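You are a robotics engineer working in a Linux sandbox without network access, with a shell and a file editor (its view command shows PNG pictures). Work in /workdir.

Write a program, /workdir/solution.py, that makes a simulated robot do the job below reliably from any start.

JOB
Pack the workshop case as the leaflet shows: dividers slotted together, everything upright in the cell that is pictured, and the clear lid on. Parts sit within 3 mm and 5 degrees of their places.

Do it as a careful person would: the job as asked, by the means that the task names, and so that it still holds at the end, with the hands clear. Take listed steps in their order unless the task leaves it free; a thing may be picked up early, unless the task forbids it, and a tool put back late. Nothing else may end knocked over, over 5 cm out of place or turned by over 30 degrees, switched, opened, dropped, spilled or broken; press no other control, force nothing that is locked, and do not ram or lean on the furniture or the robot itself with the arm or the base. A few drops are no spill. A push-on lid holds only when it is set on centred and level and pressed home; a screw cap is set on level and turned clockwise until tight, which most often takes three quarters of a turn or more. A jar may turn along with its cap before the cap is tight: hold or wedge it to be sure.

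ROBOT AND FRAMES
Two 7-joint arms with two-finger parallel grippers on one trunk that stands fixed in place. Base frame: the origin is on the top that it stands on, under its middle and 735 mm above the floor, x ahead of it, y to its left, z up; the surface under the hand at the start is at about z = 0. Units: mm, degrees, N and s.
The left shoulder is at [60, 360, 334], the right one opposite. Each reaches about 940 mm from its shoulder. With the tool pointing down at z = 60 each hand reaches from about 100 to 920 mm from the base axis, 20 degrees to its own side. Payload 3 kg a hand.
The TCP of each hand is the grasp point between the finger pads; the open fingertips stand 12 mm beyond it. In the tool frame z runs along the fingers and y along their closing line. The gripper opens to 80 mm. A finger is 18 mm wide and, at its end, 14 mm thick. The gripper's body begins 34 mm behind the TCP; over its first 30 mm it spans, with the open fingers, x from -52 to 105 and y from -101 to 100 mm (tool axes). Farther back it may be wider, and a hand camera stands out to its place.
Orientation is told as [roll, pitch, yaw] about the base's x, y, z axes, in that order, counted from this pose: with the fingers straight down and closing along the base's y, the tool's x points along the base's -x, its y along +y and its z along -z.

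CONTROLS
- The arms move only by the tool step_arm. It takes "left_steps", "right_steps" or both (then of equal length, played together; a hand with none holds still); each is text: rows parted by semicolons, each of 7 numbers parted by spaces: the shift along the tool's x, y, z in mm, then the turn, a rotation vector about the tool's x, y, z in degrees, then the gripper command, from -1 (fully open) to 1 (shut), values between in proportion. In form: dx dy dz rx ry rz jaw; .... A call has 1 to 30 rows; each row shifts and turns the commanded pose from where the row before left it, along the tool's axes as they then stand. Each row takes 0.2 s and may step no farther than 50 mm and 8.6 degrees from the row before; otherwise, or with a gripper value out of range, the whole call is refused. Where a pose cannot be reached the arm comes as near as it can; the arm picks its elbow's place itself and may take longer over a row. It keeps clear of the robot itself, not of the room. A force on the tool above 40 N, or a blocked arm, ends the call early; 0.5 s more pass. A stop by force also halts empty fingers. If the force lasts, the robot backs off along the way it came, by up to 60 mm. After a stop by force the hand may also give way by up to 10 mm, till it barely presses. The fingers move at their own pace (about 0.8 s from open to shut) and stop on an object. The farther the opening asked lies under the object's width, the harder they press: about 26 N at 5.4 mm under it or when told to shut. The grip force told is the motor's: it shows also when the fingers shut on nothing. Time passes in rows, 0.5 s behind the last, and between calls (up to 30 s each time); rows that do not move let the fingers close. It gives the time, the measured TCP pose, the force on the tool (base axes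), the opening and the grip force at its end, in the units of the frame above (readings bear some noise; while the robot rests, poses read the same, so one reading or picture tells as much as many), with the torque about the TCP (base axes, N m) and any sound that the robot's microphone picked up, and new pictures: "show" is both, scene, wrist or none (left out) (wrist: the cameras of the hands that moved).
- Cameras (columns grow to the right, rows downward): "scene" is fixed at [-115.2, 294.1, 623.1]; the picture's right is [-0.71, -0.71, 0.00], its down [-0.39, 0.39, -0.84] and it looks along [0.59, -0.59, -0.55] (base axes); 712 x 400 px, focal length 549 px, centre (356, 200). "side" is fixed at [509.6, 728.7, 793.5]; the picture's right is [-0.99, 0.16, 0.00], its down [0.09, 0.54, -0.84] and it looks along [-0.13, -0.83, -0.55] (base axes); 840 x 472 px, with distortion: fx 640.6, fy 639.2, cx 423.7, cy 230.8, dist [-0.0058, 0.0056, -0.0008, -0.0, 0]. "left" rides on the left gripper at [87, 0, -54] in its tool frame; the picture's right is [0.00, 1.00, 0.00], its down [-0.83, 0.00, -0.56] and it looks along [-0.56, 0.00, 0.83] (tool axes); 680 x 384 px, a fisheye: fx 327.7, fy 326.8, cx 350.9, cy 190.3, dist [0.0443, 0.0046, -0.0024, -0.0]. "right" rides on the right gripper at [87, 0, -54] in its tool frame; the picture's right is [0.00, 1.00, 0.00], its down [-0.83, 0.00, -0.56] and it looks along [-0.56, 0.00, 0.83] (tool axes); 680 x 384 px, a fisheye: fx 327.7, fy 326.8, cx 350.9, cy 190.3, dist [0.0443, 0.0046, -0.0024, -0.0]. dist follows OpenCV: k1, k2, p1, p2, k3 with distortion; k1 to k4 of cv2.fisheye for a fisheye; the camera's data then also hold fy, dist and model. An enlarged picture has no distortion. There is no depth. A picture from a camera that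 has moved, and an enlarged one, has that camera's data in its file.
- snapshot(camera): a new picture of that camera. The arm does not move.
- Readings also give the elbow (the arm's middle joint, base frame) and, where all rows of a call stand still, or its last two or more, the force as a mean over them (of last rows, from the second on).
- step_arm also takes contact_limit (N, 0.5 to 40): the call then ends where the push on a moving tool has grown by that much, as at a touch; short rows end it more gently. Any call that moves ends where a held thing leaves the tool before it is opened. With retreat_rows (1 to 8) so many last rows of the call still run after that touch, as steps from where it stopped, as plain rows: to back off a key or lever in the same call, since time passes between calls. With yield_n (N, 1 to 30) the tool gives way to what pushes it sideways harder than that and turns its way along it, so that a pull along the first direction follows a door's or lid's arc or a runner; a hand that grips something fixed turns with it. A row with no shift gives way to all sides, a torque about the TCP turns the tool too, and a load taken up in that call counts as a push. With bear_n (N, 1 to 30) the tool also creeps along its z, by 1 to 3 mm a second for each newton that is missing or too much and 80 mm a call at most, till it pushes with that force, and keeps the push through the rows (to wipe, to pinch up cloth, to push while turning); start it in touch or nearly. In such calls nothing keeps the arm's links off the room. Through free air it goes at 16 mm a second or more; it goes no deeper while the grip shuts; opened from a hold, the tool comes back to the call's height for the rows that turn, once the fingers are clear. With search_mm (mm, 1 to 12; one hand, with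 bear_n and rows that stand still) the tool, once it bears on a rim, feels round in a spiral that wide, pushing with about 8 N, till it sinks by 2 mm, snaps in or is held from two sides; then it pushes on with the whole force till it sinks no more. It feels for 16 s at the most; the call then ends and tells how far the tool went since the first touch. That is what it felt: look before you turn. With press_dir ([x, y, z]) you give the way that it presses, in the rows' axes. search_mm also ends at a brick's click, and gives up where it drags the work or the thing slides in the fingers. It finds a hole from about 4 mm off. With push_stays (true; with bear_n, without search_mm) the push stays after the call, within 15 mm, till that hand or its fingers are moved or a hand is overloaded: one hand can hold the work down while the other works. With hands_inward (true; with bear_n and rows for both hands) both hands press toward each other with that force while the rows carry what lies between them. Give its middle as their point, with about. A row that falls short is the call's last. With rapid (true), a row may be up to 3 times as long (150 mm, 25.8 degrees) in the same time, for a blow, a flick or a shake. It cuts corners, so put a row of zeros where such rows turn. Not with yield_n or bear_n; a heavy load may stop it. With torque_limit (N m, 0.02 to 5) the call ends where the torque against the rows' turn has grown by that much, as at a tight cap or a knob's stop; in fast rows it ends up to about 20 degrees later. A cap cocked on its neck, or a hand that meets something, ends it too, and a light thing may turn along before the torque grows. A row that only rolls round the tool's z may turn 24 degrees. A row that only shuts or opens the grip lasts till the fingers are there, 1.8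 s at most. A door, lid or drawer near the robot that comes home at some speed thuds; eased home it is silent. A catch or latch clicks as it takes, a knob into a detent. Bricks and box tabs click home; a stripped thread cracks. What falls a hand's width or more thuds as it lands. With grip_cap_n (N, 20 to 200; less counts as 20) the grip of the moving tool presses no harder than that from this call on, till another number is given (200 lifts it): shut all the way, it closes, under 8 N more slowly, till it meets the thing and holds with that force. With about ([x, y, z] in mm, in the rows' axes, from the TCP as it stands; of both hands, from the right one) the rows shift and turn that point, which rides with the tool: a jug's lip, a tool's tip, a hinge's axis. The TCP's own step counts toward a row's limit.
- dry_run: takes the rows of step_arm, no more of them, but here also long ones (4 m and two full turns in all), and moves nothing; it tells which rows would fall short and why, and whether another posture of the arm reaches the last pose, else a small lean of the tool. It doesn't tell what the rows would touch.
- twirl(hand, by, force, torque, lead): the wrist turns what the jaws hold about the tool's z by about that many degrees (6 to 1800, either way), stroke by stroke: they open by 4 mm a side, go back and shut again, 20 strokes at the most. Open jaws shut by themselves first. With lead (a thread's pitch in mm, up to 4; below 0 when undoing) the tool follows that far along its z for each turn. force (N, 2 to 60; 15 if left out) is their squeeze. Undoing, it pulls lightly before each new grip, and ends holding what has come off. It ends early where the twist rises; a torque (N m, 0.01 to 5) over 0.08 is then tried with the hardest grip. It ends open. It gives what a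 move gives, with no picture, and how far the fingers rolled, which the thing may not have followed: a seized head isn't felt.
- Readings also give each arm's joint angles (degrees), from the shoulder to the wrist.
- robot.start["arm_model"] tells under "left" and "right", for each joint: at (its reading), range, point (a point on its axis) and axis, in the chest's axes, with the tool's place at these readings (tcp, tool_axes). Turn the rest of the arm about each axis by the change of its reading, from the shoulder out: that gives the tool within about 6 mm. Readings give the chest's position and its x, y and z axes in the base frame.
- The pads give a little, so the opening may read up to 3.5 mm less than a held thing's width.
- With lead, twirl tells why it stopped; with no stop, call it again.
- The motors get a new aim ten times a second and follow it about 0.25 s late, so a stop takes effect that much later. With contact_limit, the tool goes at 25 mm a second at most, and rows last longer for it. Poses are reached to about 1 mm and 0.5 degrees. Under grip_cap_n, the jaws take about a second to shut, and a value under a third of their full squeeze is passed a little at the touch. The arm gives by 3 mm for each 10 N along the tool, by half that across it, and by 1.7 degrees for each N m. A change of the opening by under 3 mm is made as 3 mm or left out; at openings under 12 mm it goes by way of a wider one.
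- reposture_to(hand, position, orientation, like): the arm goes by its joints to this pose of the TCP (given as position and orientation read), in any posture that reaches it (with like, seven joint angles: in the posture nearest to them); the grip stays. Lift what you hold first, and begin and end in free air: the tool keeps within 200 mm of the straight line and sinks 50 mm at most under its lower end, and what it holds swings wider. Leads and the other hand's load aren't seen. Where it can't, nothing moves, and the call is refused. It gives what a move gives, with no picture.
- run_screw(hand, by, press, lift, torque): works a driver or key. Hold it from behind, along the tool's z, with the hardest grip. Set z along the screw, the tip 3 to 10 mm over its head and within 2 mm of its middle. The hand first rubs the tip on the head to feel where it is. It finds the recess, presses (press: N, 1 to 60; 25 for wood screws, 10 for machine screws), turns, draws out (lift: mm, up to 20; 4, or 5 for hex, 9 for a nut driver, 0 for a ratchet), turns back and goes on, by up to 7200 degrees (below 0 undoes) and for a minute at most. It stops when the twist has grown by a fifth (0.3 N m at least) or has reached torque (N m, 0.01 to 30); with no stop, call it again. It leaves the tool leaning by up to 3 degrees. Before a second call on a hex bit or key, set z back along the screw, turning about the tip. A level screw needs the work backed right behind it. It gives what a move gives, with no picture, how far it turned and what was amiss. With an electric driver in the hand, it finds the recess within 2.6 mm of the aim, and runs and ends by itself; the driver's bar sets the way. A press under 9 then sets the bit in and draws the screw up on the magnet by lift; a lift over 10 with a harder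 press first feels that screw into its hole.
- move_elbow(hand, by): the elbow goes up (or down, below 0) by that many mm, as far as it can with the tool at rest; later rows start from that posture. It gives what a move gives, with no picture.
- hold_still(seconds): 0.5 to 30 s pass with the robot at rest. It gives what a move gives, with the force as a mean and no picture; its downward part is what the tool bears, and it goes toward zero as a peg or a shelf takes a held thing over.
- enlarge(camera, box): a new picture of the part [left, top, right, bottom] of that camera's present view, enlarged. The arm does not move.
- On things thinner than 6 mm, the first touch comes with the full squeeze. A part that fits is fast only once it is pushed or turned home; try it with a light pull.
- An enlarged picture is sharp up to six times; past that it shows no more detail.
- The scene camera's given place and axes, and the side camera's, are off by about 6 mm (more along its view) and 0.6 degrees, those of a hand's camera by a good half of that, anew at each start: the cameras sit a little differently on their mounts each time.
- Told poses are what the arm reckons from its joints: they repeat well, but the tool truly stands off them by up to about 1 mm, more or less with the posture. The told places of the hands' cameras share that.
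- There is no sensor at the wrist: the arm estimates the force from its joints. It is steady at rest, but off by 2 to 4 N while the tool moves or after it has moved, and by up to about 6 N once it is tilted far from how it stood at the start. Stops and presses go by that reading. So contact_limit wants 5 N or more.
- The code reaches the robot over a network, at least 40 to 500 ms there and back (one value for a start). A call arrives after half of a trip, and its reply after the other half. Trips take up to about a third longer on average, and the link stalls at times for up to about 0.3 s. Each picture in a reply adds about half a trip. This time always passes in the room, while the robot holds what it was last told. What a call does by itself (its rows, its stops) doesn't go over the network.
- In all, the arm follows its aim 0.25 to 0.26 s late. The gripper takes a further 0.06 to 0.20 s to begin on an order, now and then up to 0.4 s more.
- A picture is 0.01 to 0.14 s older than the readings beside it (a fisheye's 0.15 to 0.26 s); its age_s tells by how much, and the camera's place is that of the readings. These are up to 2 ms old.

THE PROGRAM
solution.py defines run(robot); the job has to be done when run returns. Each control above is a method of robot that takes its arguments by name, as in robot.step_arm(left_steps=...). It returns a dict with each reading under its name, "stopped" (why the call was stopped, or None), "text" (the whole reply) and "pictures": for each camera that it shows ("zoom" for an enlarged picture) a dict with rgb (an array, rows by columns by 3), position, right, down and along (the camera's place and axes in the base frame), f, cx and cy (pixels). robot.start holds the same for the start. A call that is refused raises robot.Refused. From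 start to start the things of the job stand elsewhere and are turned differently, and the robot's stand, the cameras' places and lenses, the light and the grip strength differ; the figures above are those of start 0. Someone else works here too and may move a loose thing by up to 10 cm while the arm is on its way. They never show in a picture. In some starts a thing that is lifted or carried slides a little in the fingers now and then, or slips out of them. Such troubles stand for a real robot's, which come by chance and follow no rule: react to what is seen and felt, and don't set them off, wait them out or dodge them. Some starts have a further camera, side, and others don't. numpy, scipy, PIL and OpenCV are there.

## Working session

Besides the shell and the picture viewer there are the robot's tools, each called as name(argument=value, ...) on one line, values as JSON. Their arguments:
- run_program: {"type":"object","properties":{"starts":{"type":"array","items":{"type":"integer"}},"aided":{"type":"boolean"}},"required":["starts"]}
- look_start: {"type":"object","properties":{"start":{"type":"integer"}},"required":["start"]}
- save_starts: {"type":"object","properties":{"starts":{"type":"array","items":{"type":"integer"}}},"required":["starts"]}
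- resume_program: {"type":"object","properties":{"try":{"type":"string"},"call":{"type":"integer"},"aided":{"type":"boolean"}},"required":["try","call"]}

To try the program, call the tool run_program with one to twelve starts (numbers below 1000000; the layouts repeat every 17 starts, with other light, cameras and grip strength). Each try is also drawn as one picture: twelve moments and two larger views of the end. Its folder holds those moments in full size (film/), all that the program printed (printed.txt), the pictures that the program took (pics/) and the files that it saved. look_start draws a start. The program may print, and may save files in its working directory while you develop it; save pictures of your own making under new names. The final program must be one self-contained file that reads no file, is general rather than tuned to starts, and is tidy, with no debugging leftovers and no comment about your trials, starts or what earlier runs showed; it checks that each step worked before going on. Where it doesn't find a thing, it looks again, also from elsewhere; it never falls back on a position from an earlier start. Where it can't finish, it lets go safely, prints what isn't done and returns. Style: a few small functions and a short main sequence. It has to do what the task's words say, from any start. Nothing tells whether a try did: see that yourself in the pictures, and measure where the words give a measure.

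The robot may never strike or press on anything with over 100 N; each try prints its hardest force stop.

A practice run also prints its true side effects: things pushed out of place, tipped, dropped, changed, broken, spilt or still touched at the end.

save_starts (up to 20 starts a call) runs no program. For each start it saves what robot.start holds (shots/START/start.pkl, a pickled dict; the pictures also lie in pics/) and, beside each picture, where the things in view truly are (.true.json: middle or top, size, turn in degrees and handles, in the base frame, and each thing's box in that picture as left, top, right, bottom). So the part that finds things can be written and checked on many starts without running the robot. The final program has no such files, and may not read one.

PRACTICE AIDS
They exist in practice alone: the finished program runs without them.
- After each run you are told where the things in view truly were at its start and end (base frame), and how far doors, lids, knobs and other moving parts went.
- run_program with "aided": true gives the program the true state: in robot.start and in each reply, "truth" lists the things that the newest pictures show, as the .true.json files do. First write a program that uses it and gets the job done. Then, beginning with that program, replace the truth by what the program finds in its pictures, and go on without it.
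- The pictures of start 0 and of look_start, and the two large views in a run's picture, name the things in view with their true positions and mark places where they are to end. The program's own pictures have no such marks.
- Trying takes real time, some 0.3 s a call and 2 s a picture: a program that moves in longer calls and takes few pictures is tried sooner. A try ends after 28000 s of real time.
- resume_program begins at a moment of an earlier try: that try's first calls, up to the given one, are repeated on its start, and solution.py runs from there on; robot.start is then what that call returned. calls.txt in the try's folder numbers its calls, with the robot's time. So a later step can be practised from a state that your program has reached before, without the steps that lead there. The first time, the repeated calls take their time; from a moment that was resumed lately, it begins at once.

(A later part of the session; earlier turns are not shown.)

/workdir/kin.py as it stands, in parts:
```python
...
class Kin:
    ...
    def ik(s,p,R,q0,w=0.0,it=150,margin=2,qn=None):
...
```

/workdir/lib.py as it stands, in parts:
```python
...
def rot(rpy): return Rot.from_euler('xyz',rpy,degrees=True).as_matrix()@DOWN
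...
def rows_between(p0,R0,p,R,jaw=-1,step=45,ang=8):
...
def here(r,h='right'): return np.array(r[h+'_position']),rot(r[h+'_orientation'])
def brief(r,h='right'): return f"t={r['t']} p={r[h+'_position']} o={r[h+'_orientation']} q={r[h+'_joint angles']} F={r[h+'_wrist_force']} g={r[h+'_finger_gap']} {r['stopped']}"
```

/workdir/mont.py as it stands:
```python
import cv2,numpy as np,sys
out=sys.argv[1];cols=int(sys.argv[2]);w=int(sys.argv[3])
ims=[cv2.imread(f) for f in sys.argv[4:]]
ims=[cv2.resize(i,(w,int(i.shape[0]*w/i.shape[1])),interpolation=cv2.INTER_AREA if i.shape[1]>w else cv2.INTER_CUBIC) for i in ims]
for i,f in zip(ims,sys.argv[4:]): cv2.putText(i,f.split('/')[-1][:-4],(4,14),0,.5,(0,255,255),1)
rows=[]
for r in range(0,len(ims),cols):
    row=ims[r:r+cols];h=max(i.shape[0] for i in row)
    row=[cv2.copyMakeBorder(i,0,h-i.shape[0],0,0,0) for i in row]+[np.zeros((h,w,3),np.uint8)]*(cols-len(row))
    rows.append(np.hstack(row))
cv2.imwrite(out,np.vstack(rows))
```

```bash
cd /workdir; cat > fitdev.py <<'E'
import numpy as np,cv2,json
from scipy.spatial.transform import Rotation as Rot
from scipy.optimize import least_squares
from scipy.ndimage import map_coordinates,gaussian_filter1d
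def load(path):
    j=json.load(open(path+'.json'));j['rgb']=cv2.imread(path+'.png')[:,:,::-1].copy();return j
def cam(v,he=np.zeros(6)):
    A=np.array([v['right'],v['down'],v['along']]).T;u,_,w=np.linalg.svd(A);A=u@w
    return np.array(v['position'])+A@he[:3],A@Rot.from_rotvec(he[3:6],degrees=True).as_matrix()
def proj(v,P,he=np.zeros(6)):
    c,A=cam(v,he);q=(P-c)@A
    return np.stack([v['cx']+v['f']*q[...,0]/q[...,2],v['cy']+v['f']*q[...,1]/q[...,2]],-1)
def unproj(v,uv,z,he=np.zeros(6)):
    c,A=cam(v,he);d=A@np.array([(uv[0]-v['cx'])/v['f'],(uv[1]-v['cy'])/v['f'],1]);return c+d*(z-c[2])/d[2]
def seg(a,b,n):
    a=np.array(a,float);b=np.array(b,float);t=(np.arange(n)+.5)/n
    return a+np.outer(t,b-a),np.tile((b-a)/np.linalg.norm(b-a),(n,1))
def search(v,P,T,w,he,pol=None):
    u=proj(v,P,he);t=proj(v,P+T*.5,he)-u;t/=np.linalg.norm(t,axis=1)[:,None];n=np.c_[t[:,1],-t[:,0]]
    s=np.arange(-w-3,w+3.01,.5);k=np.arange(-2,3)
    g=u[:,None,None]+n[:,None,None]*s[None,:,None,None]+t[:,None,None]*k[None,None,:,None]
    im=v['rgb'].astype(np.float32)
    pr=cv2.remap(im,g[...,0].reshape(len(u),-1).astype(np.float32),g[...,1].reshape(len(u),-1).astype(np.float32),cv2.INTER_LINEAR,borderMode=cv2.BORDER_REPLICATE).reshape(len(u),len(s),5,3).mean(2)
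    d=gaussian_filter1d(pr,2,axis=1,order=1)*2
    m=np.linalg.norm(d,axis=2) if pol is None else d.sum(2)*pol[:,None]/1.7
    i=m[:,6:-6].argmax(1)+6;r=np.arange(len(u));a,b,c=m[r,i-1],m[r,i],m[r,i+1]
    off=s[i]+.25*np.clip((a-c)/np.minimum(a-2*b+c,-1e-6),-1,1)
    H,W=im.shape[:2]
    ok=(b>1.5)&(b>=a)&(b>=c)&(u[:,0]>4)&(u[:,0]<W-5)&(u[:,1]>4)&(u[:,1]<H-5)
    return u+n*off[:,None],n,ok,b
E
cat > m1.py <<'E'
from fitdev import *
d='runs/005_start0/pics/'
V=[load(d+n+'_zoom') for n in ['003','008','011','015','019','024','029','033','036','040']]
V=[v for v in V if v['f']>400]
print([v['f'] for v in V])
names='a_in b_in a_out b_out a_led b_led zled gw gd pitch'.split()
g0=np.array([110.5,54.5,117,61,120.5,64.5,34,4,3,55.5])
def model(g):
    ai,bi,ao,bo,al,bl,zl,gw,gd,p=g;S=[]
    def rect(a,b,z,pol,kind,n):
        C=[(a,b),(-a,b),(-a,-b),(a,-b)]
        for i in range(4):
            P,T=seg((*C[i],z),(*C[(i+1)%4],z),n if i%2==0 else n//2);S.append((P,T,np.full(len(P),pol),np.full(len(P),kind)))
    rect(ai,bi,42,-1,0,60);rect(ao,bo,42,1,1,60);rect(al,bl,zl,1,2,60)
    def groove(c,u,w):
        c,u,w=[np.array([*x,0.]) for x in (c,u,w)];c[2]=42
        pts=[c-w*gw/2,c-w*gw/2+u*gd,c+w*gw/2+u*gd,c+w*gw/2]
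        for i in range(3):
            a,b=pts[i],pts[i+1];P,T=seg(a+(b-a)*.3,a+(b-a)*.7,3);S.append((P,T,np.full(3,-1),np.full(3,3)))
    for x in (-p,0,p): groove((x,bi),(0,1),(-1,0));groove((x,-bi),(0,-1),(1,0))
    groove((ai,0),(1,0),(0,1));groove((-ai,0),(-1,0),(0,-1))
    return [np.concatenate(x) for x in zip(*S)]
def world(x,P,T):
    R=Rot.from_euler('z',x[2],degrees=True).as_matrix();return P@R.T+[x[0],x[1],x[3]],T@R.T
x=np.r_[307,-370,-90,0,np.zeros(6),g0,np.zeros(6*len(V))]
def hev(x,i): return x[4:10]+x[20+6*i:26+6*i]
for it,wmm in enumerate([4,3,2,1.5,1,1,.7,.7]):
    P,T,pol,kind=model(x[10:20]);P,T=world(x,P,T);obs=[]
    for i,v in enumerate(V):
        w=int(wmm*v['f']/(v['position'][2]-42))+1
        q,n,ok,b=search(v,P,T,w,hev(x,i),pol)
        if it<3: ok&=kind!=3
        if it<2: ok&=kind==0
        out=np.c_[T[:,1],-T[:,0]];side=((np.array(v['position'])[:2]-P[:,:2])*out).sum(1)
        ok&=~((kind==2)&(side<-60))
        obs.append((q[ok],n[ok],ok,(v['position'][2]-42)/v['f']))
    def res(x):
        P,T,_,_=model(x[10:20]);P,T=world(x,P,T)
        r=[((proj(v,P[ok],hev(x,i))-q)*n).sum(1)*s/.1 for i,(v,(q,n,ok,s)) in enumerate(zip(V,obs))]
        pv=x[20:].reshape(-1,6)/[.3,.3,.3,.05,.05,.05]
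        return np.concatenate(r+[x[3:4]/.2,x[4:10]/[4,4,4,.5,.5,.5],(x[10:20]-g0)/(2 if it>1 else .1),pv.ravel()])
    s=least_squares(res,x,loss='soft_l1',max_nfev=15);x=s.x
    print(it,np.round(x[:10],2),np.median(np.abs(s.fun))*.1)
print(dict(zip(names,np.round(x[10:20],2))));print(np.round(x[20:].reshape(-1,6),2))
np.save('he0.npy',x[4:10])
E
python3 m1.py
```

```text
[585.9, 585.9, 585.9, 644.9, 644.9, 1816.2, 1816.2, 1816.2, 1816.2]
0 [ 3.0703e+02 -3.7017e+02 -9.0030e+01 -8.0000e-02  1.7000e-01 -5.0000e-02
 -1.1000e-01  1.6000e-01  5.1000e-01 -9.0000e-02] 0.06818041365898396
1 [ 3.0717e+02 -3.7047e+02 -8.9760e+01 -4.0000e-02  8.7000e-01 -2.6000e-01
 -1.6000e-01  1.2000e-01  3.6000e-01 -4.0000e-01] 0.03213784444094693
2 [ 3.0725e+02 -3.7020e+02 -8.9880e+01  4.0000e-02  1.6700e+00 -2.1000e-01
 -8.4000e-01  1.1000e-01  2.8000e-01 -3.0000e-01] 0.04470086628387015
3 [ 3.0734e+02 -3.7026e+02 -8.9950e+01  8.0000e-02  1.7700e+00 -1.9000e-01
 -8.7000e-01  9.0000e-02  2.4000e-01 -2.3000e-01] 0.0415644015108246
4 [ 3.0736e+02 -3.7025e+02 -8.9970e+01  7.0000e-02  1.7900e+00 -1.9000e-01
 -8.0000e-01  9.0000e-02  2.4000e-01 -2.2000e-01] 0.04075075121868278
5 [ 3.0736e+02 -3.7025e+02 -8.9970e+01  7.0000e-02  1.7900e+00 -1.9000e-01
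 -8.0000e-01  9.0000e-02  2.4000e-01 -2.2000e-01] 0.040728176873997796
6 [ 3.0738e+02 -3.7025e+02 -8.9970e+01  8.0000e-02  1.7900e+00 -2.0000e-01
 -8.0000e-01  8.0000e-02  2.4000e-01 -2.2000e-01] 0.039545134322906086
7 [ 3.0738e+02 -3.7025e+02 -8.9970e+01  8.0000e-02  1.7900e+00 -2.0000e-01
 -8.0000e-01  8.0000e-02  2.4000e-01 -2.2000e-01] 0.03976532717019863
{'a_in': np.float64(110.5), 'b_in': np.float64(54.52), 'a_out': np.float64(116.44), 'b_out': np.float64(60.41), 'a_led': np.float64(120.53), 'b_led': np.float64(64.55), 'zled': np.float64(33.41), 'gw': np.float64(3.85), 'gd': np.float64(2.95), 'pitch': np.float64(55.98)}
[[ 0.18  0.16  0.21  0.06 -0.02  0.01]
 [-0.21 -0.15  0.12 -0.02  0.02  0.01]
 [ 0.04 -0.25  0.08 -0.01 -0.01  0.01]
 [ 0.27 -0.05 -0.22  0.01 -0.18 -0.04]
 [-0.13 -0.15 -0.13  0.03  0.1   0.01]
 [-0.03  0.09 -0.2  -0.01  0.    0.01]
 [-0.05  0.28  0.28 -0.02  0.   -0.  ]
 [-0.04  0.11  0.02 -0.02 -0.   -0.01]
 [ 0.03 -0.03 -0.15 -0.    0.01 -0.  ]]
```

```bash
cd /workdir; cat > ortho.py <<'E'
from fitdev import *
def ortho(v,he,origin,ex,ey,size,res):
    origin,ex,ey=[np.array(a,float) for a in (origin,ex,ey)]
    xs=np.arange(-size[0],size[0]+1e-6,res);ys=np.arange(-size[1],size[1]+1e-6,res)
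    P=origin+xs[None,:,None]*ex+ys[:,None,None]*ey
    u=proj(v,P,he).astype(np.float32)
    im=cv2.remap(v['rgb'][:,:,::-1].copy(),u[...,0],u[...,1],cv2.INTER_CUBIC)
    return im,xs,ys
def grid(im,xs,ys,step,gain=1.5):
    im=np.clip(im*gain,0,255).astype(np.uint8);res=xs[1]-xs[0]
    for x in np.arange(np.ceil(xs[0]/step)*step,xs[-1],step):
        c=int(round((x-xs[0])/res));im[::4,c]=(0,255,255);cv2.putText(im,'%g'%x,(c+1,10),0,.35,(0,255,255),1)
    for y in np.arange(np.ceil(ys[0]/step)*step,ys[-1],step):
        c=int(round((y-ys[0])/res));im[c,::4]=(0,255,255);cv2.putText(im,'%g'%y,(1,c-1),0,.35,(0,255,255),1)
    return im
E
cat > m2.py <<'E'
from ortho import *
he=np.load('he0.npy');d='runs/005_start0/pics/'
a=grid(*ortho(load(d+'051_zoom'),he,[467.3,-370.2,65],[0,1,0],[1,0,0],(50,20),.1),5,2)
b=grid(*ortho(load(d+'044_zoom'),he,[409.3,-550.2,30],[0,1,0],[1,0,0],(30,30),.12),5)
c=grid(*ortho(load(d+'047_zoom'),he,[327.3,-550.2,48],[0,1,0],[1,0,0],(30,30),.12),5)
e=grid(*ortho(load(d+'051_zoom'),he,[467.3,-370.2,50],[0,1,0],[1,0,0],(125,70),.25),10,1.8)
W=1001
cv2.imwrite('v/a.png',np.vstack([a[:,:W],np.hstack([b,c])[:,:W],e[:,:W]]))
E
python3 m2.py
```

```text
(no output)
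```

View /workdir/v/a.png

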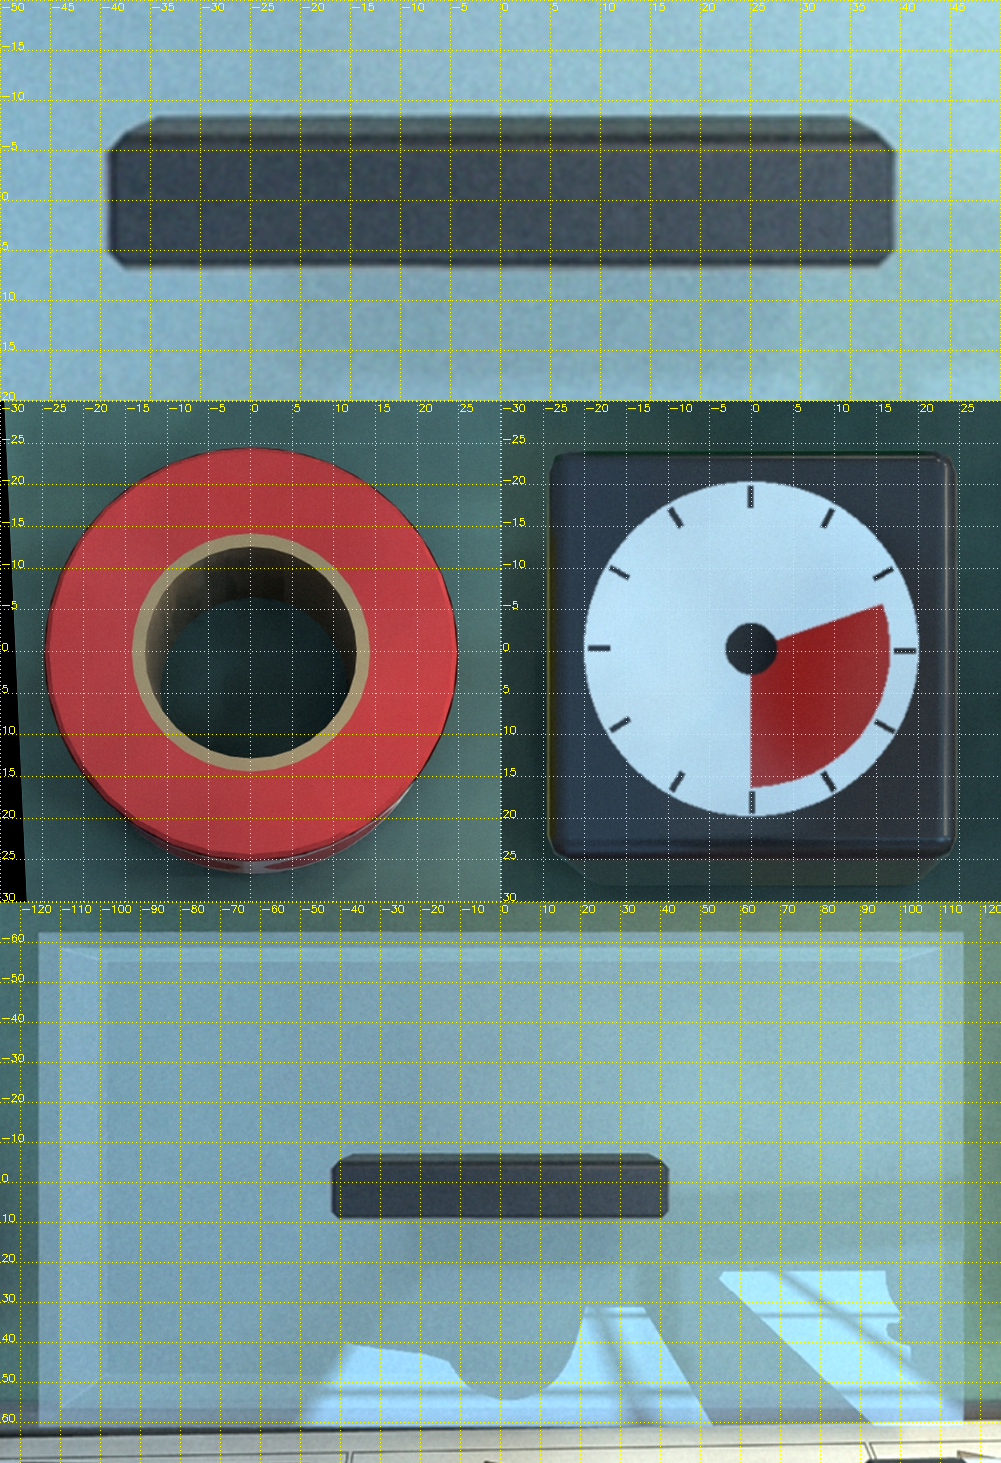

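```bash
cd /workdir; cat > m3.py <<'E'
from ortho import *
import pickle
def fish(v,P):
    c,A=cam(v);q=(P-c)@A;r=np.hypot(q[...,0],q[...,1]);th=np.arctan2(r,q[...,2]);k=v['dist']
    td=th*(1+k[0]*th**2+k[1]*th**4+k[2]*th**6)
    return np.stack([v['cx']+v['f']*td*q[...,0]/r,v['cy']+v['fy']*td*q[...,1]/r],-1)
ims=[]
for s in range(6):
    v=load(f'shots/{s}/pics/000_right')
    xs=np.arange(400,680,1.);ys=np.arange(-760,-100,1.)
    P=np.stack(np.broadcast_arrays(xs[:,None],ys[None,:],0.),-1);u=fish(v,P).astype(np.float32)
    ims.append(grid(cv2.remap(v['rgb'][:,:,::-1].copy(),u[...,0],u[...,1],cv2.INTER_CUBIC),ys,xs,50,1.4))
cv2.imwrite('v/a.png',np.vstack([np.hstack(ims[i:i+2]) for i in (0,2,4)]))
# leaflet corners, start 0
he=np.load('he0.npy');v=load('runs/003_start0/pics/002_zoom')
f=lambda x,y:(679-x/1.8,679-y/1.8)
for n,p in dict(bl=(80,897),br=(1028,887)).items(): print(n,unproj(v,f(*p),0,he))
sc=load('shots/0/pics/000_scene')
def ray(v,uv,he=np.zeros(6)):
    c,A=cam(v,he);d=A@np.array([(uv[0]-v['cx'])/v['f'],(uv[1]-v['cy'])/v['f'],1]);return c,d/np.linalg.norm(d)
def tri(*R):
    M=sum(np.eye(3)-np.outer(d,d) for c,d in R);b=sum((np.eye(3)-np.outer(d,d))@c for c,d in R);return np.linalg.solve(M,b)
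print('tr',tri(ray(v,f(1098,160),he),ray(sc,(383,41))),'tl',tri(ray(v,f(-8,155),he),ray(sc,(217,95))))
from kin import *
k=Kin('left');rng=np.random.default_rng(0)
for p,o in [([250,-333,81],[0,0,90]),([250,-333,81],[0,20,90]),([307,-340,81],[0,20,90]),([467,-340,55],[0,20,90]),([467,-340,55],[0,10,90]),([402,-205,30],[0,0,0]),([374,-205,30],[0,20,180])]:
    q,e=k.ik(np.array(p),rot(o),k.at,it=300);print(p,o,np.round(q),round(e,2))
E
python3 m3.py
```

```text
bl [ 545.35870033 -148.49508059    0.        ]
br [ 555.34210058 -578.90443213    0.        ]
tr [ 634.23562966 -533.36185958  278.75594565] tl [ 672.33287224 -160.4901737   265.47852338]
[250, -333, 81] [0, 0, 90] [130.  93. -88.  86.  99.  86. 117.] 58.68
[250, -333, 81] [0, 20, 90] [122.  64. -58.  95.  84.  46. 117.] 13.26
[307, -340, 81] [0, 20, 90] [117.  73. -64.  88.  90.  55. 117.] 0.21
[467, -340, 55] [0, 20, 90] [ 87.  75. -50.  63.  75.  53. 117.] 0.01
[467, -340, 55] [0, 10, 90] [ 95.  92. -80.  59.  98.  73. 117.] 22.74
[402, -205, 30] [0, 0, 0] [ 51.  45.   8.  99. -10.  36.  65.] 0.0
[374, -205, 30] [0, 20, 180] [ 76.  58. -11.  76. 162. -31.  84.] 31.31
```

View /workdir/v/a.png

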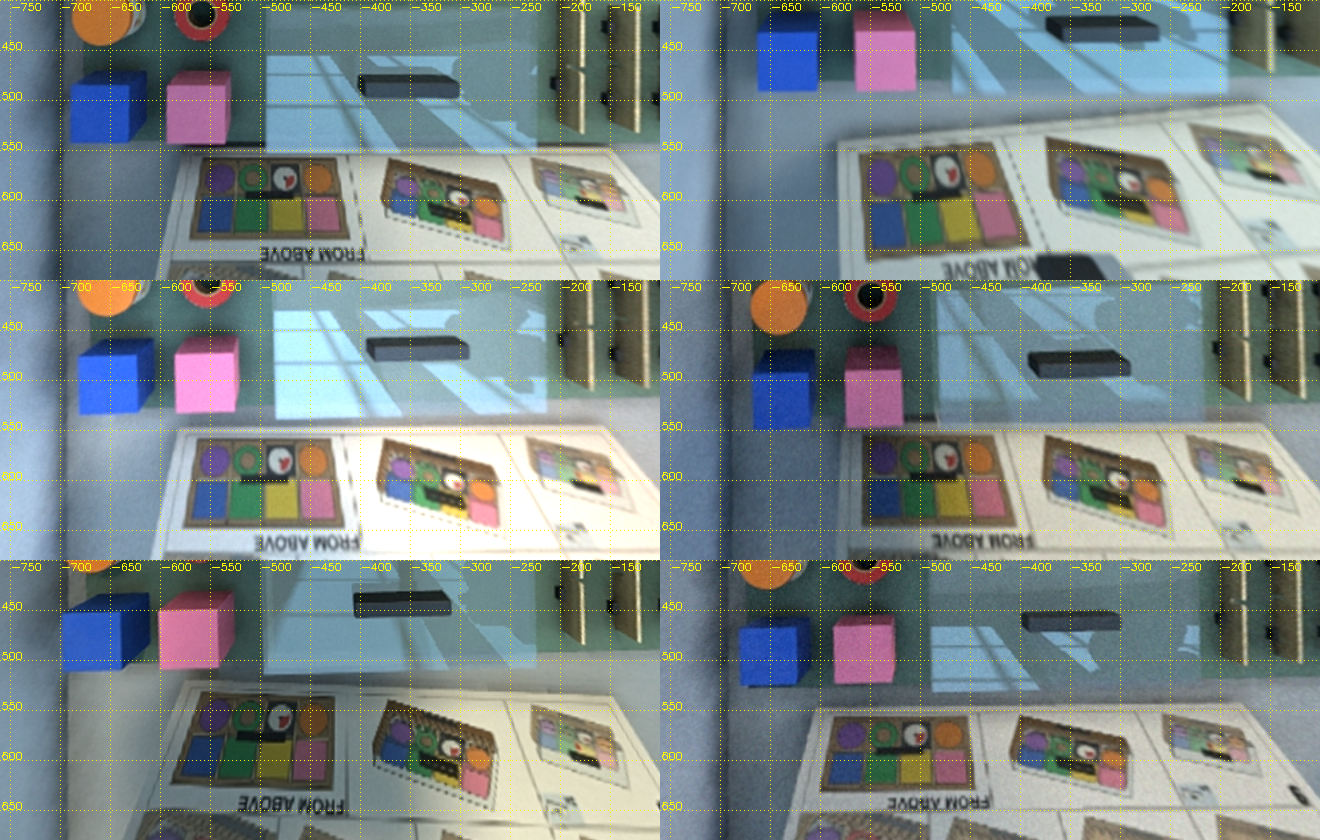

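```bash
cd /workdir; python3 - <<'E'
from ortho import *
he=np.load('he0.npy');v=load('runs/005_start0/pics/005_zoom');print({k:x for k,x in v.items() if k!='rgb'})
cv2.imwrite('v/a.png',cv2.resize(np.clip(v['rgb'][20:420,100:420,::-1]*1.5,0,255).astype(np.uint8),None,fx=3,fy=3,interpolation=cv2.INTER_CUBIC))
for u in (287,289,291,293): print(u,unproj(v,(u,110),-735,he))
for u in (168,170,172,174): print(u,unproj(v,(u,200),0,he))
E
cat lib.py > solution.py; cat >> solution.py <<'E'
def run(robot):
    r=robot.step_arm(left_steps=';'.join(['15 40 0 0 0 0 -1']*8));print(brief(r,'left'))
    def probe(h,q,o):
        p,R=here(r,h);rows=rows_between(p,R,q,rot(o),step=300,ang=60)
        t=robot.dry_run(**{h+'_steps':';'.join(rows)})['text']
        return 'no' if 'no clear' in t else 'alt' if 'another posture' in t else 'OK' if 'fall short' not in t else t
    for z in (36,88):
      for off in (0,28,55,83):
        if z>50 and off>30: continue
        print('R z',z,'off',off,[(th,probe('right',[250,-363+off,z],[0,th,90])) for th in (0,10,20,30,45,55)],[(th,probe('right',[250,-363-off,z],[0,th,-90])) for th in (0,20,45)])
    for x in (260,270,287): print('R',x,[(z,probe('right',[x,-363,z],[0,0,90])) for z in (36,88)])
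    r=robot.reposture_to(hand='right',position=[450,-560,330],orientation=[0,0,-90]);print(brief(r))
    for z in (36,88):
      for off in (0,28,55,83):
        if z>50 and off>30: continue
        print('L z',z,'off',off,[(th,probe('left',[250,-363+off,z],[0,th,90])) for th in (0,10,20,30,45)],[(th,probe('left',[250,-363+off,z],[0,th,-90])) for th in (0,-10)])
    print('L lid',[(th,probe('left',[467,-345,58],[0,th,90])) for th in (0,10,20,30,45)])
E
```

```text
{'position': [307.1, -369.9, 303.0], 'right': [-0.0036, 1.0, -0.0047], 'down': [1.0, 0.0036, 0.0073], 'along': [0.0073, -0.0047, -1.0], 'f': 158.5, 'cx': 339.9, 'cy': 339.9, 'age_s': 0.206}
287 [-1178.80895347  -723.61925127  -735.        ]
289 [-1178.89598787  -710.61723539  -735.        ]
291 [-1178.98302109  -697.61539454  -735.        ]
293 [-1179.07005314  -684.61372873  -735.        ]
168 [  44.19535692 -698.2196018     0.        ]
170 [  44.16864909 -694.4015977     0.        ]
172 [  44.14194162 -690.58364519    0.        ]
174 [  44.11523451 -686.76574427    0.        ]
```

run_program(starts=[1], aided=true)

```text
start 1: the program ran to its end; ended at 34 s after 109 calls; force stops 0; side effects: none; picture: runs/007_start1/film.png
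truly, at the start (base frame, mm): workshop case middle [250.0, -363.0, 25.0], turned -89.0 degrees; long divider middle [343.0, -197.0, 22.0], turned 1.0 degrees; short divider middle [397.0, -146.0, 22.0], turned 1.0 degrees; short divider middle [396.0, -96.0, 22.0], turned 1.0 degrees; short divider middle [262.0, -148.0, 22.0], turned 1.0 degrees; pink note cube middle [437.0, -541.0, 31.0], turned -89.0 degrees; yellow note cube middle [273.0, -625.0, 31.0], turned -89.0 degrees; green note cube middle [187.0, -544.0, 31.0], turned -89.0 degrees; blue note cube middle [438.0, -623.0, 31.0], turned -89.0 degrees; pin tub middle [355.0, -624.0, 31.0], turned -89.0 degrees; timer middle [272.0, -543.0, 28.0], turned -89.0 degrees; magnet tub middle [171.0, -96.0, 31.0], turned -89.0 degrees; red sticker roll middle [354.0, -542.0, 19.0], turned -89.0 degrees; green sticker roll middle [188.0, -626.0, 19.0], turned -89.0 degrees; clear lid middle [410.0, -361.0, 37.0], turned -89.0 degrees; blue ink cartridge middle [487.0, 15.0, 60.0], turned -90.0 degrees
truly, at the end (base frame, mm): workshop case middle [250.0, -363.0, 25.0], turned -89.0 degrees; long divider middle [343.0, -197.0, 22.0], turned 1.0 degrees; short divider middle [397.0, -146.0, 22.0], turned 1.0 degrees; short divider middle [396.0, -96.0, 22.0], turned 1.0 degrees; short divider middle [262.0, -148.0, 22.0], turned 1.0 degrees; pink note cube middle [437.0, -541.0, 31.0], turned -89.0 degrees; yellow note cube middle [273.0, -625.0, 31.0], turned -89.0 degrees; green note cube middle [187.0, -544.0, 31.0], turned -89.0 degrees; blue note cube middle [438.0, -623.0, 31.0], turned -89.0 degrees; pin tub middle [355.0, -624.0, 31.0], turned -89.0 degrees; timer middle [272.0, -543.0, 28.0],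 turned -89.0 degrees; magnet tub middle [171.0, -96.0, 31.0], turned -89.0 degrees; red sticker roll middle [354.0, -542.0, 19.0], turned -89.0 degrees; green sticker roll middle [188.0, -626.0, 19.0], turned -89.0 degrees; clear lid middle [410.0, -361.0, 37.0], turned -89.0 degrees; black barrel middle [487.0, 315.0, 55.0], turned -90.0 degrees
t=3.0 p=[436.0, 308.1, 332.9] o=[0.1, -0.1, 0.0] q=[17.6, -30.2, -9.0, 148.1, -5.2, 61.9, 12.3] F=[0.1, -0.3, 1.6] g=80.0 None
R z 36 off 0 [(0, 'no'), (10, 'no'), (20, 'no'), (30, 'no'), (45, 'no'), (55, 'no')] [(0, 'no'), (20, 'no'), (45, 'no')]
R z 36 off 28 [(0, 'no'), (10, 'no'), (20, 'no'), (30, 'no'), (45, 'no'), (55, 'OK')] [(0, 'no'), (20, 'no'), (45, 'OK')]
R z 36 off 55 [(0, 'no'), (10, 'no'), (20, 'alt'), (30, 'alt'), (45, 'OK'), (55, 'OK')] [(0, 'alt'), (20, 'OK'), (45, 'OK')]
R z 36 off 83 [(0, 'alt'), (10, 'alt'), (20, 'alt'), (30, 'alt'), (45, 'OK'), (55, 'OK')] [(0, 'alt'), (20, 'OK'), (45, 'OK')]
R z 88 off 0 [(0, 'no'), (10, 'no'), (20, 'no'), (30, 'no'), (45, 'no'), (55, 'no')] [(0, 'no'), (20, 'no'), (45, 'no')]
R z 88 off 28 [(0, 'no'), (10, 'no'), (20, 'no'), (30, 'no'), (45, 'no'), (55, 'OK')] [(0, 'no'), (20, 'no'), (45, 'OK')]
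R 260 [(36, 'no'), (88, 'no')]
R 270 [(36, 'alt'), (88, 'alt')]
R 287 [(36, 'alt'), (88, 'alt')]
t=21.5 p=[450.3, -560.0, 330.0] o=[0.0, 0.0, -90.2] q=[-98.9, -44.4, 62.0, 136.1, 40.1, 73.3, 31.0] F=[-0.1, 2.4, -1.9] g=80.0 None
L z 36 off 0 [(0, 'no'), (10, 'no'), (20, 'no'), (30, 'no'), (45, 'no')] [(0, 'no'), (-10, 'no')]
L z 36 off 28 [(0, 'no'), (10, 'no'), (20, 'no'), (30, 'no'), (45, 'no')] [(0, 'no'), (-10, 'no')]
L z 36 off 55 [(0, 'no'), (10, 'no'), (20, 'OK'), (30, 'OK'), (45, 'OK')] [(0, 'no'), (-10, 'no')]
L z 36 off 83 [(0, 'alt'), (10, 'alt'), (20, 'OK'), (30, 'OK'), (45, 'OK')] [(0, 'OK'), (-10, 'OK')]
L z 88 off 0 [(0, 'no'), (10, 'no'), (20, 'no'), (30, 'no'), (45, 'no')] [(0, 'no'), (-10, 'no')]
L z 88 off 28 [(0, 'no'), (10, 'no'), (20, 'no'), (30, 'no'), (45, 'no')] [(0, 'no'), (-10, 'no')]
L lid [(0, 'no'), (10, 'alt'), (20, 'OK'), (30, 'OK'), (45, 'OK')]
```

```bash
cd /workdir; cat $(ls -d runs/* | tail -1)/printed.txt | cut -c1-700
```

```text
t=3.0 p=[436.0, 308.1, 332.9] o=[0.1, -0.1, 0.0] q=[17.6, -30.2, -9.0, 148.1, -5.2, 61.9, 12.3] F=[0.1, -0.3, 1.6] g=80.0 None
R z 36 off 0 [(0, 'no'), (10, 'no'), (20, 'no'), (30, 'no'), (45, 'no'), (55, 'no')] [(0, 'no'), (20, 'no'), (45, 'no')]
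R z 36 off 28 [(0, 'no'), (10, 'no'), (20, 'no'), (30, 'no'), (45, 'no'), (55, 'OK')] [(0, 'no'), (20, 'no'), (45, 'OK')]
R z 36 off 55 [(0, 'no'), (10, 'no'), (20, 'alt'), (30, 'alt'), (45, 'OK'), (55, 'OK')] [(0, 'alt'), (20, 'OK'), (45, 'OK')]
R z 36 off 83 [(0, 'alt'), (10, 'alt'), (20, 'alt'), (30, 'alt'), (45, 'OK'), (55, 'OK')] [(0, 'alt'), (20, 'OK'), (45, 'OK')]
R z 88 off 0 [(0, 'no'), (10, 'no'), (20, 'no'), (30, 'no'), (45, 'no'), (55, 'no')] [(0, 'no'), (20, 'no'), (45, 'no')]
R z 88 off 28 [(0, 'no'), (10, 'no'), (20, 'no'), (30, 'no'), (45, 'no'), (55, 'OK')] [(0, 'no'), (20, 'no'), (45, 'OK')]
R 260 [(36, 'no'), (88, 'no')]
R 270 [(36, 'alt'), (88, 'alt')]
R 287 [(36, 'alt'), (88, 'alt')]
t=21.5 p=[450.3, -560.0, 330.0] o=[0.0, 0.0, -90.2] q=[-98.9, -44.4, 62.0, 136.1, 40.1, 73.3, 31.0] F=[-0.1, 2.4, -1.9] g=80.0 None
L z 36 off 0 [(0, 'no'), (10, 'no'), (20, 'no'), (30, 'no'), (45, 'no')] [(0, 'no'), (-10, 'no')]
L z 36 off 28 [(0, 'no'), (10, 'no'), (20, 'no'), (30, 'no'), (45, 'no')] [(0, 'no'), (-10, 'no')]
L z 36 off 55 [(0, 'no'), (10, 'no'), (20, 'OK'), (30, 'OK'), (45, 'OK')] [(0, 'no'), (-10, 'no')]
L z 36 off 83 [(0, 'alt'), (10, 'alt'), (20, 'OK'), (30, 'OK'), (45, 'OK')] [(0, 'OK'), (-10, 'OK')]
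L z 88 off 0 [(0, 'no'), (10, 'no'), (20, 'no'), (30, 'no'), (45, 'no')] [(0, 'no'), (-10, 'no')]
L z 88 off 28 [(0, 'no'), (10, 'no'), (20, 'no'), (30, 'no'), (45, 'no')] [(0, 'no'), (-10, 'no')]
L lid [(0, 'no'), (10, 'alt'), (20, 'OK'), (30, 'OK'), (45, 'OK')]
```

View /workdir/v/a.png

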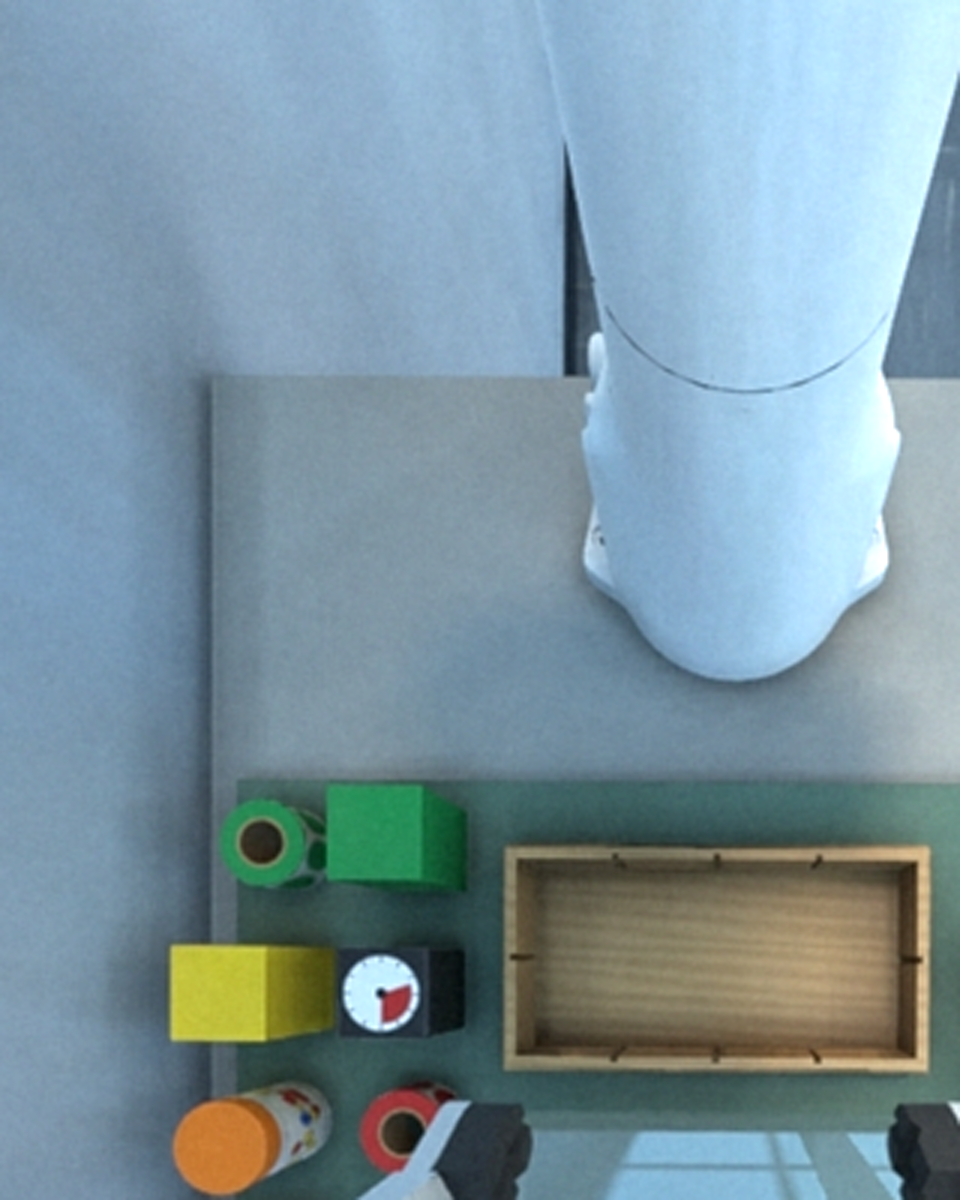

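```bash
cd /workdir; cat lib.py > solution.py; cat >> solution.py <<'E'
def run(robot):
    S={'r':robot.start}
    def go(h,p,o,jaw=-1,step=45,**kw):
        p0,R0=here(S['r'],h);rows=rows_between(p0,R0,p,rot(o),jaw,step)
        for i in range(0,len(rows),30):
            S['r']=robot.step_arm(**{h+'_steps':';'.join(rows[i:i+30])},**kw)
        print(h,p,o,brief(S['r'],h))
    def z(cam,box):
        S['r']=robot.hold_still(seconds=1);robot.enlarge(camera=cam,box=box);print('  Z',brief(S['r']))
    go('left',[400,250,330],[0,0,0])
    go('left',[400,250,330],[0,0,-90])
    go('left',[400,200,330],[0,-50,-90])
    go('right',[400,-250,270],[0,0,0])
    z('left',[200,40,500,340])
    go('right',[400,-250,270],[0,0,90],0)
    z('left',[200,40,500,340])
    z('right',[170,44,510,384])
    go('right',[400,-250,270],[0,0,0],1)
    go('left',[400,300,330],[0,0,-90])
    for th,x in ((0,330),(45,335),(45,320),(45,305),(55,320),(55,300)):
        if th==0:
            go('right',[380,-290,120],[0,0,0],1);go('right',[380,-290,30],[0,0,0],1);go('right',[380,-290,10],[0,0,0],1,contact_limit=6);S['r']=robot.hold_still(seconds=.5);print(brief(S['r']));go('right',[380,-290,120],[0,0,0],1);continue
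        go('right',[x,-370,120],[0,th,0],1);go('right',[x,-370,70],[0,th,0],1)
        go('right',[x,-370,20],[0,th,0],1,step=5,contact_limit=6)
        print(S['r']['right_ft_torque'])
        go('right',[x,-370,120],[0,th,0],1)
E
python3 - <<'E'
s=open('/workdir/solution.py').read()
s=s.replace("for th,x in ((0,330),","for th,x in (")
open('/workdir/solution.py','w').write(s)
E
```

```text
(no output)
```

run_program(starts=[0], aided=true)

```text
start 0: the program ran to its end; ended at 57 s after 33 calls; force stops 0; side effects: none; picture: runs/008_start0/film.png
truly, at the start (base frame, mm): workshop case middle [307.0, -370.0, 25.0], turned -90.0 degrees; long divider middle [402.0, -205.0, 22.0], turned 0.0 degrees; short divider middle [457.0, -155.0, 22.0], turned 0.0 degrees; short divider middle [457.0, -105.0, 22.0], turned 0.0 degrees; short divider middle [322.0, -155.0, 22.0], turned 0.0 degrees; pink note cube middle [492.0, -550.0, 31.0], turned -90.0 degrees; yellow note cube middle [327.0, -632.0, 31.0], turned -90.0 degrees; green note cube middle [242.0, -550.0, 31.0], turned -90.0 degrees; blue note cube middle [492.0, -632.0, 31.0], turned -90.0 degrees; pin tub middle [409.0, -632.0, 31.0], turned -90.0 degrees; timer middle [327.0, -550.0, 28.0], turned -90.0 degrees; magnet tub middle [232.0, -102.0, 31.0], turned -90.0 degrees; red sticker roll middle [409.0, -550.0, 19.0], turned -90.0 degrees; green sticker roll middle [242.0, -632.0, 19.0], turned -90.0 degrees; clear lid middle [467.0, -370.0, 37.0], turned -90.0 degrees; blue ink cartridge middle [487.0, 15.0, 60.0], turned -90.0 degrees
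truly, at the end (base frame, mm): workshop case middle [306.0, -370.0, 25.0], turned -90.0 degrees; long divider middle [402.0, -205.0, 22.0], turned 0.0 degrees; short divider middle [457.0, -155.0, 22.0], turned 0.0 degrees; short divider middle [457.0, -105.0, 22.0], turned 0.0 degrees; short divider middle [322.0, -155.0, 22.0], turned 0.0 degrees; pink note cube middle [492.0, -550.0, 31.0], turned -90.0 degrees; yellow note cube middle [327.0, -632.0, 31.0], turned -90.0 degrees; green note cube middle [242.0, -550.0, 31.0], turned -90.0 degrees; blue note cube middle [492.0, -632.0, 31.0], turned -90.0 degrees; pin tub middle [409.0, -632.0, 31.0], turned -90.0 degrees; timer middle [327.0, -550.0, 28.0], turned -90.0 degrees; magnet tub middle [232.0, -102.0, 31.0], turned -90.0 degrees; red sticker roll middle [409.0, -550.0, 19.0], turned -90.0 degrees; green sticker roll middle [242.0, -632.0, 19.0], turned -90.0 degrees; clear lid middle [467.0, -370.0, 37.0], turned -90.0 degrees; green work board middle [367.0, -370.0, 9.0], turned -90.0 degrees
] F=[-1.5, -0.3, -0.3] g=0.0 None
right [305, -370, 120] [0, 45, 0] t=41.1 p=[305.0, -370.0, 119.8] o=[0.4, 45.6, 0.2] q=[-11.4, 3.3, 9.7, 152.8, -1.6, 69.5, -0.5] F=[-1.0, -0.1, -0.6] g=0.0 None
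right [305, -370, 70] [0, 45, 0] t=42.3 p=[305.1, -369.9, 69.4] o=[0.0, 45.0, 0.4] q=[-11.1, 12.2, 9.1, 152.3, -3.8, 60.6, 1.3] F=[-1.1, -0.5, 0.1] g=0.0 None
right [305, -370, 20] [0, 45, 0] t=44.8 p=[305.6, -369.9, 38.5] o=[-0.1, 44.8, -0.2] q=[-10.9, 18.2, 8.3, 151.2, -4.7, 55.8, 2.5] F=[-1.2, -1.8, -0.9] g=0.0 stopped in row 8 (right hand): the force on the tool changed by as much as was asked; the commanded pose now lies on the row's line, as far along as the tool got
[0.06, -0.02, 0.03]
right [305, -370, 120] [0, 45, 0] t=46.1 p=[304.7, -370.4, 120.3] o=[-0.1, 44.7, -0.2] q=[-11.1, 2.5, 9.4, 153.4, -1.5, 68.8, -0.2] F=[-1.7, 0.7, -0.3] g=0.0 None
right [320, -370, 120] [0, 55, 0] t=47.3 p=[319.9, -370.1, 120.3] o=[0.1, 55.2, 0.3] q=[-10.7, 12.1, 9.1, 143.6, -2.8, 79.7, 0.8] F=[-1.9, -0.5, -1.8] g=0.0 None
right [320, -370, 70] [0, 55, 0] t=48.6 p=[319.7, -369.9, 69.6] o=[0.0, 55.3, 0.2] q=[-10.3, 20.5, 8.4, 142.4, -4.0, 72.7, 2.1] F=[-1.4, 0.9, -0.8] g=0.0 None
right [320, -370, 20] [0, 55, 0] t=50.7 p=[321.2, -369.7, 47.3] o=[-0.1, 54.8, 0.2] q=[-10.0, 24.1, 7.9, 141.5, -4.6, 69.5, 2.6] F=[-2.7, 1.3, -1.5] g=0.0 stopped in row 6 (right hand): the force on the tool changed by as much as was asked; the commanded pose now lies on the row's line, as far along as the tool got
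[-0.09, -0.14, 0.03]
right [320, -370, 120] [0, 55, 0] t=51.9 p=[319.6, -370.3, 121.1] o=[0.0, 54.7, -0.3] q=[-10.5, 11.5, 8.7, 144.1, -2.4, 79.3, 0.9] F=[-2.7, -1.2, -1.1] g=0.0 None
right [300, -370, 120] [0, 55, 0] t=52.9 p=[299.7, -369.4, 119.2] o=[0.5, 55.2, 0.2] q=[-10.5, 9.9, 8.7, 147.4, -2.1, 78.1, 0.4] F=[-2.1, 0.4, -2.1] g=0.0 None
right [300, -370, 70] [0, 55, 0] t=54.1 p=[300.4, -370.9, 70.3] o=[-0.5, 55.3, -0.4] q=[-10.1, 18.5, 7.9, 146.0, -3.9, 71.0, 2.1] F=[-0.5, -1.4, -0.2] g=0.0 None
right [300, -370, 20] [0, 55, 0] t=56.0 p=[300.4, -370.3, 56.6] o=[-0.4, 55.1, -0.4] q=[-9.9, 20.9, 7.7, 145.6, -4.2, 69.0, 2.4] F=[-1.1, -0.2, 1.1] g=0.0 stopped in row 5 (right hand): the force on the tool changed by as much as was asked; the commanded pose now lies on the row's line, as far along as the tool got
[0.09, -0.11, -0.02]
right [300, -370, 120] [0, 55, 0] t=57.2 p=[299.5, -370.0, 120.8] o=[0.2, 54.7, 0.2] q=[-10.2, 9.2, 8.4, 147.9, -2.3, 77.8, 0.4] F=[-0.6, -1.3, -1.8] g=0.0 None
```

```bash
cd /workdir; d=$(ls -d runs/* | tail -1); cat $d/printed.txt | cut -c1-200 | grep -v ", 120\]" ; ls $d/pics | grep zoom.png; python3 mont.py v/a.png 3 600 $d/pics/*zoom.png
```

```text
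left [400, 250, 330] [0, 0, 0] t=3.1 p=[399.6, 249.5, 330.5] o=[0.0, 0.1, 0.0] q=[20.3, -34.2, -2.2, 151.6, -1.3, 62.6, 19.2] F=[0.6, 0.2, -0.2] g=80.0 None
left [400, 250, 330] [0, 0, -90] t=7.0 p=[399.9, 250.7, 329.9] o=[-0.2, 0.0, -89.9] q=[38.7, -36.1, -19.4, 151.4, -12.5, 63.9, -61.4] F=[-0.3, 0.7, 0.4] g=80.0 None
left [400, 200, 330] [0, -50, -90] t=9.4 p=[399.5, 200.8, 329.5] o=[0.7, -50.1, -90.5] q=[57.4, -50.7, -49.8, 162.2, 17.7, 41.1, -86.9] F=[0.9, 2.6, 0.8] g=80.0 None
right [400, -250, 270] [0, 0, 0] t=11.4 p=[399.7, -249.9, 270.9] o=[-0.2, 0.0, -0.1] q=[-1.7, -31.3, 20.2, 157.3, 12.7, 53.1, 8.2] F=[0.3, -0.4, -0.5] g=80.0 None
  Z t=13.2 p=[399.5, -249.5, 270.7] o=[0.0, 0.0, 0.0] q=[-1.6, -31.3, 20.1, 157.3, 12.9, 53.1, 8.0] F=[-1.2, 0.2, -0.3] g=80.0 None
right [400, -250, 270] [0, 0, 90] t=16.9 p=[399.9, -249.8, 269.5] o=[0.0, 0.0, 90.2] q=[14.6, -29.4, 3.4, 157.6, 2.1, 51.8, -73.9] F=[0.7, -0.8, -0.5] g=40.0 None
  Z t=18.7 p=[399.9, -249.9, 269.5] o=[0.0, 0.0, 90.0] q=[14.6, -29.4, 3.5, 157.6, 2.2, 51.8, -73.7] F=[0.7, -0.8, -0.5] g=40.0 None
  Z t=21.0 p=[399.9, -249.9, 269.5] o=[0.0, 0.0, 90.0] q=[14.6, -29.4, 3.5, 157.6, 2.2, 51.8, -73.7] F=[0.7, -0.9, -0.5] g=40.0 None
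right [400, -250, 270] [0, 0, 0] t=24.7 p=[400.0, -250.5, 269.4] o=[0.0, 0.1, -0.1] q=[-1.4, -31.0, 19.8, 157.4, 12.6, 52.8, 8.0] F=[0.7, -0.4, 0.5] g=0.0 None
left [400, 300, 330] [0, 0, -90] t=26.9 p=[400.7, 299.6, 329.7] o=[-0.2, -0.1, -90.1] q=[34.4, -39.3, -22.4, 152.8, -15.3, 65.3, -66.9] F=[-0.9, -0.3, 0.5] g=80.0 None
right [335, -370, 70] [0, 45, 0] t=30.4 p=[334.8, -370.4, 69.5] o=[0.3, 45.2, 0.1] q=[-11.7, 15.4, 9.5, 146.7, -3.8, 63.3, 1.6] F=[-1.3, -0.9, 0.4] g=0.0 None
right [335, -370, 20] [0, 45, 0] t=32.5 p=[335.3, -370.3, 46.0] o=[0.3, 44.9, 0.1] q=[-11.7, 19.5, 9.2, 146.1, -4.7, 59.7, 2.4] F=[-1.1, -1.1, -0.5] g=0.0 stopped in row 7 (right hand): the force on t
[-0.12, -0.04, -0.04]
right [320, -370, 70] [0, 45, 0] t=36.1 p=[319.7, -370.2, 69.7] o=[-0.3, 45.1, -0.2] q=[-11.5, 13.7, 9.4, 149.6, -3.9, 62.0, 1.8] F=[-1.6, -0.3, -1.1] g=0.0 None
right [320, -370, 20] [0, 45, 0] t=38.8 p=[320.0, -370.2, 32.1] o=[0.3, 44.6, 0.2] q=[-11.2, 20.5, 8.5, 148.4, -5.2, 56.0, 2.5] F=[-1.8, 0.1, -0.4] g=0.0 stopped in row 10 (right hand): the force on t
[0.04, -0.13, 0.04]
right [305, -370, 70] [0, 45, 0] t=42.3 p=[305.1, -369.9, 69.4] o=[0.0, 45.0, 0.4] q=[-11.1, 12.2, 9.1, 152.3, -3.8, 60.6, 1.3] F=[-1.1, -0.5, 0.1] g=0.0 None
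right [305, -370, 20] [0, 45, 0] t=44.8 p=[305.6, -369.9, 38.5] o=[-0.1, 44.8, -0.2] q=[-10.9, 18.2, 8.3, 151.2, -4.7, 55.8, 2.5] F=[-1.2, -1.8, -0.9] g=0.0 stopped in row 8 (right hand): the force on
[0.06, -0.02, 0.03]
right [320, -370, 70] [0, 55, 0] t=48.6 p=[319.7, -369.9, 69.6] o=[0.0, 55.3, 0.2] q=[-10.3, 20.5, 8.4, 142.4, -4.0, 72.7, 2.1] F=[-1.4, 0.9, -0.8] g=0.0 None
right [320, -370, 20] [0, 55, 0] t=50.7 p=[321.2, -369.7, 47.3] o=[-0.1, 54.8, 0.2] q=[-10.0, 24.1, 7.9, 141.5, -4.6, 69.5, 2.6] F=[-2.7, 1.3, -1.5] g=0.0 stopped in row 6 (right hand): the force on t
[-0.09, -0.14, 0.03]
right [300, -370, 70] [0, 55, 0] t=54.1 p=[300.4, -370.9, 70.3] o=[-0.5, 55.3, -0.4] q=[-10.1, 18.5, 7.9, 146.0, -3.9, 71.0, 2.1] F=[-0.5, -1.4, -0.2] g=0.0 None
right [300, -370, 20] [0, 55, 0] t=56.0 p=[300.4, -370.3, 56.6] o=[-0.4, 55.1, -0.4] q=[-9.9, 20.9, 7.7, 145.6, -4.2, 69.0, 2.4] F=[-1.1, -0.2, 1.1] g=0.0 stopped in row 5 (right hand): the force on t
[0.09, -0.11, -0.02]
008_zoom.png
012_zoom.png
014_zoom.png
```

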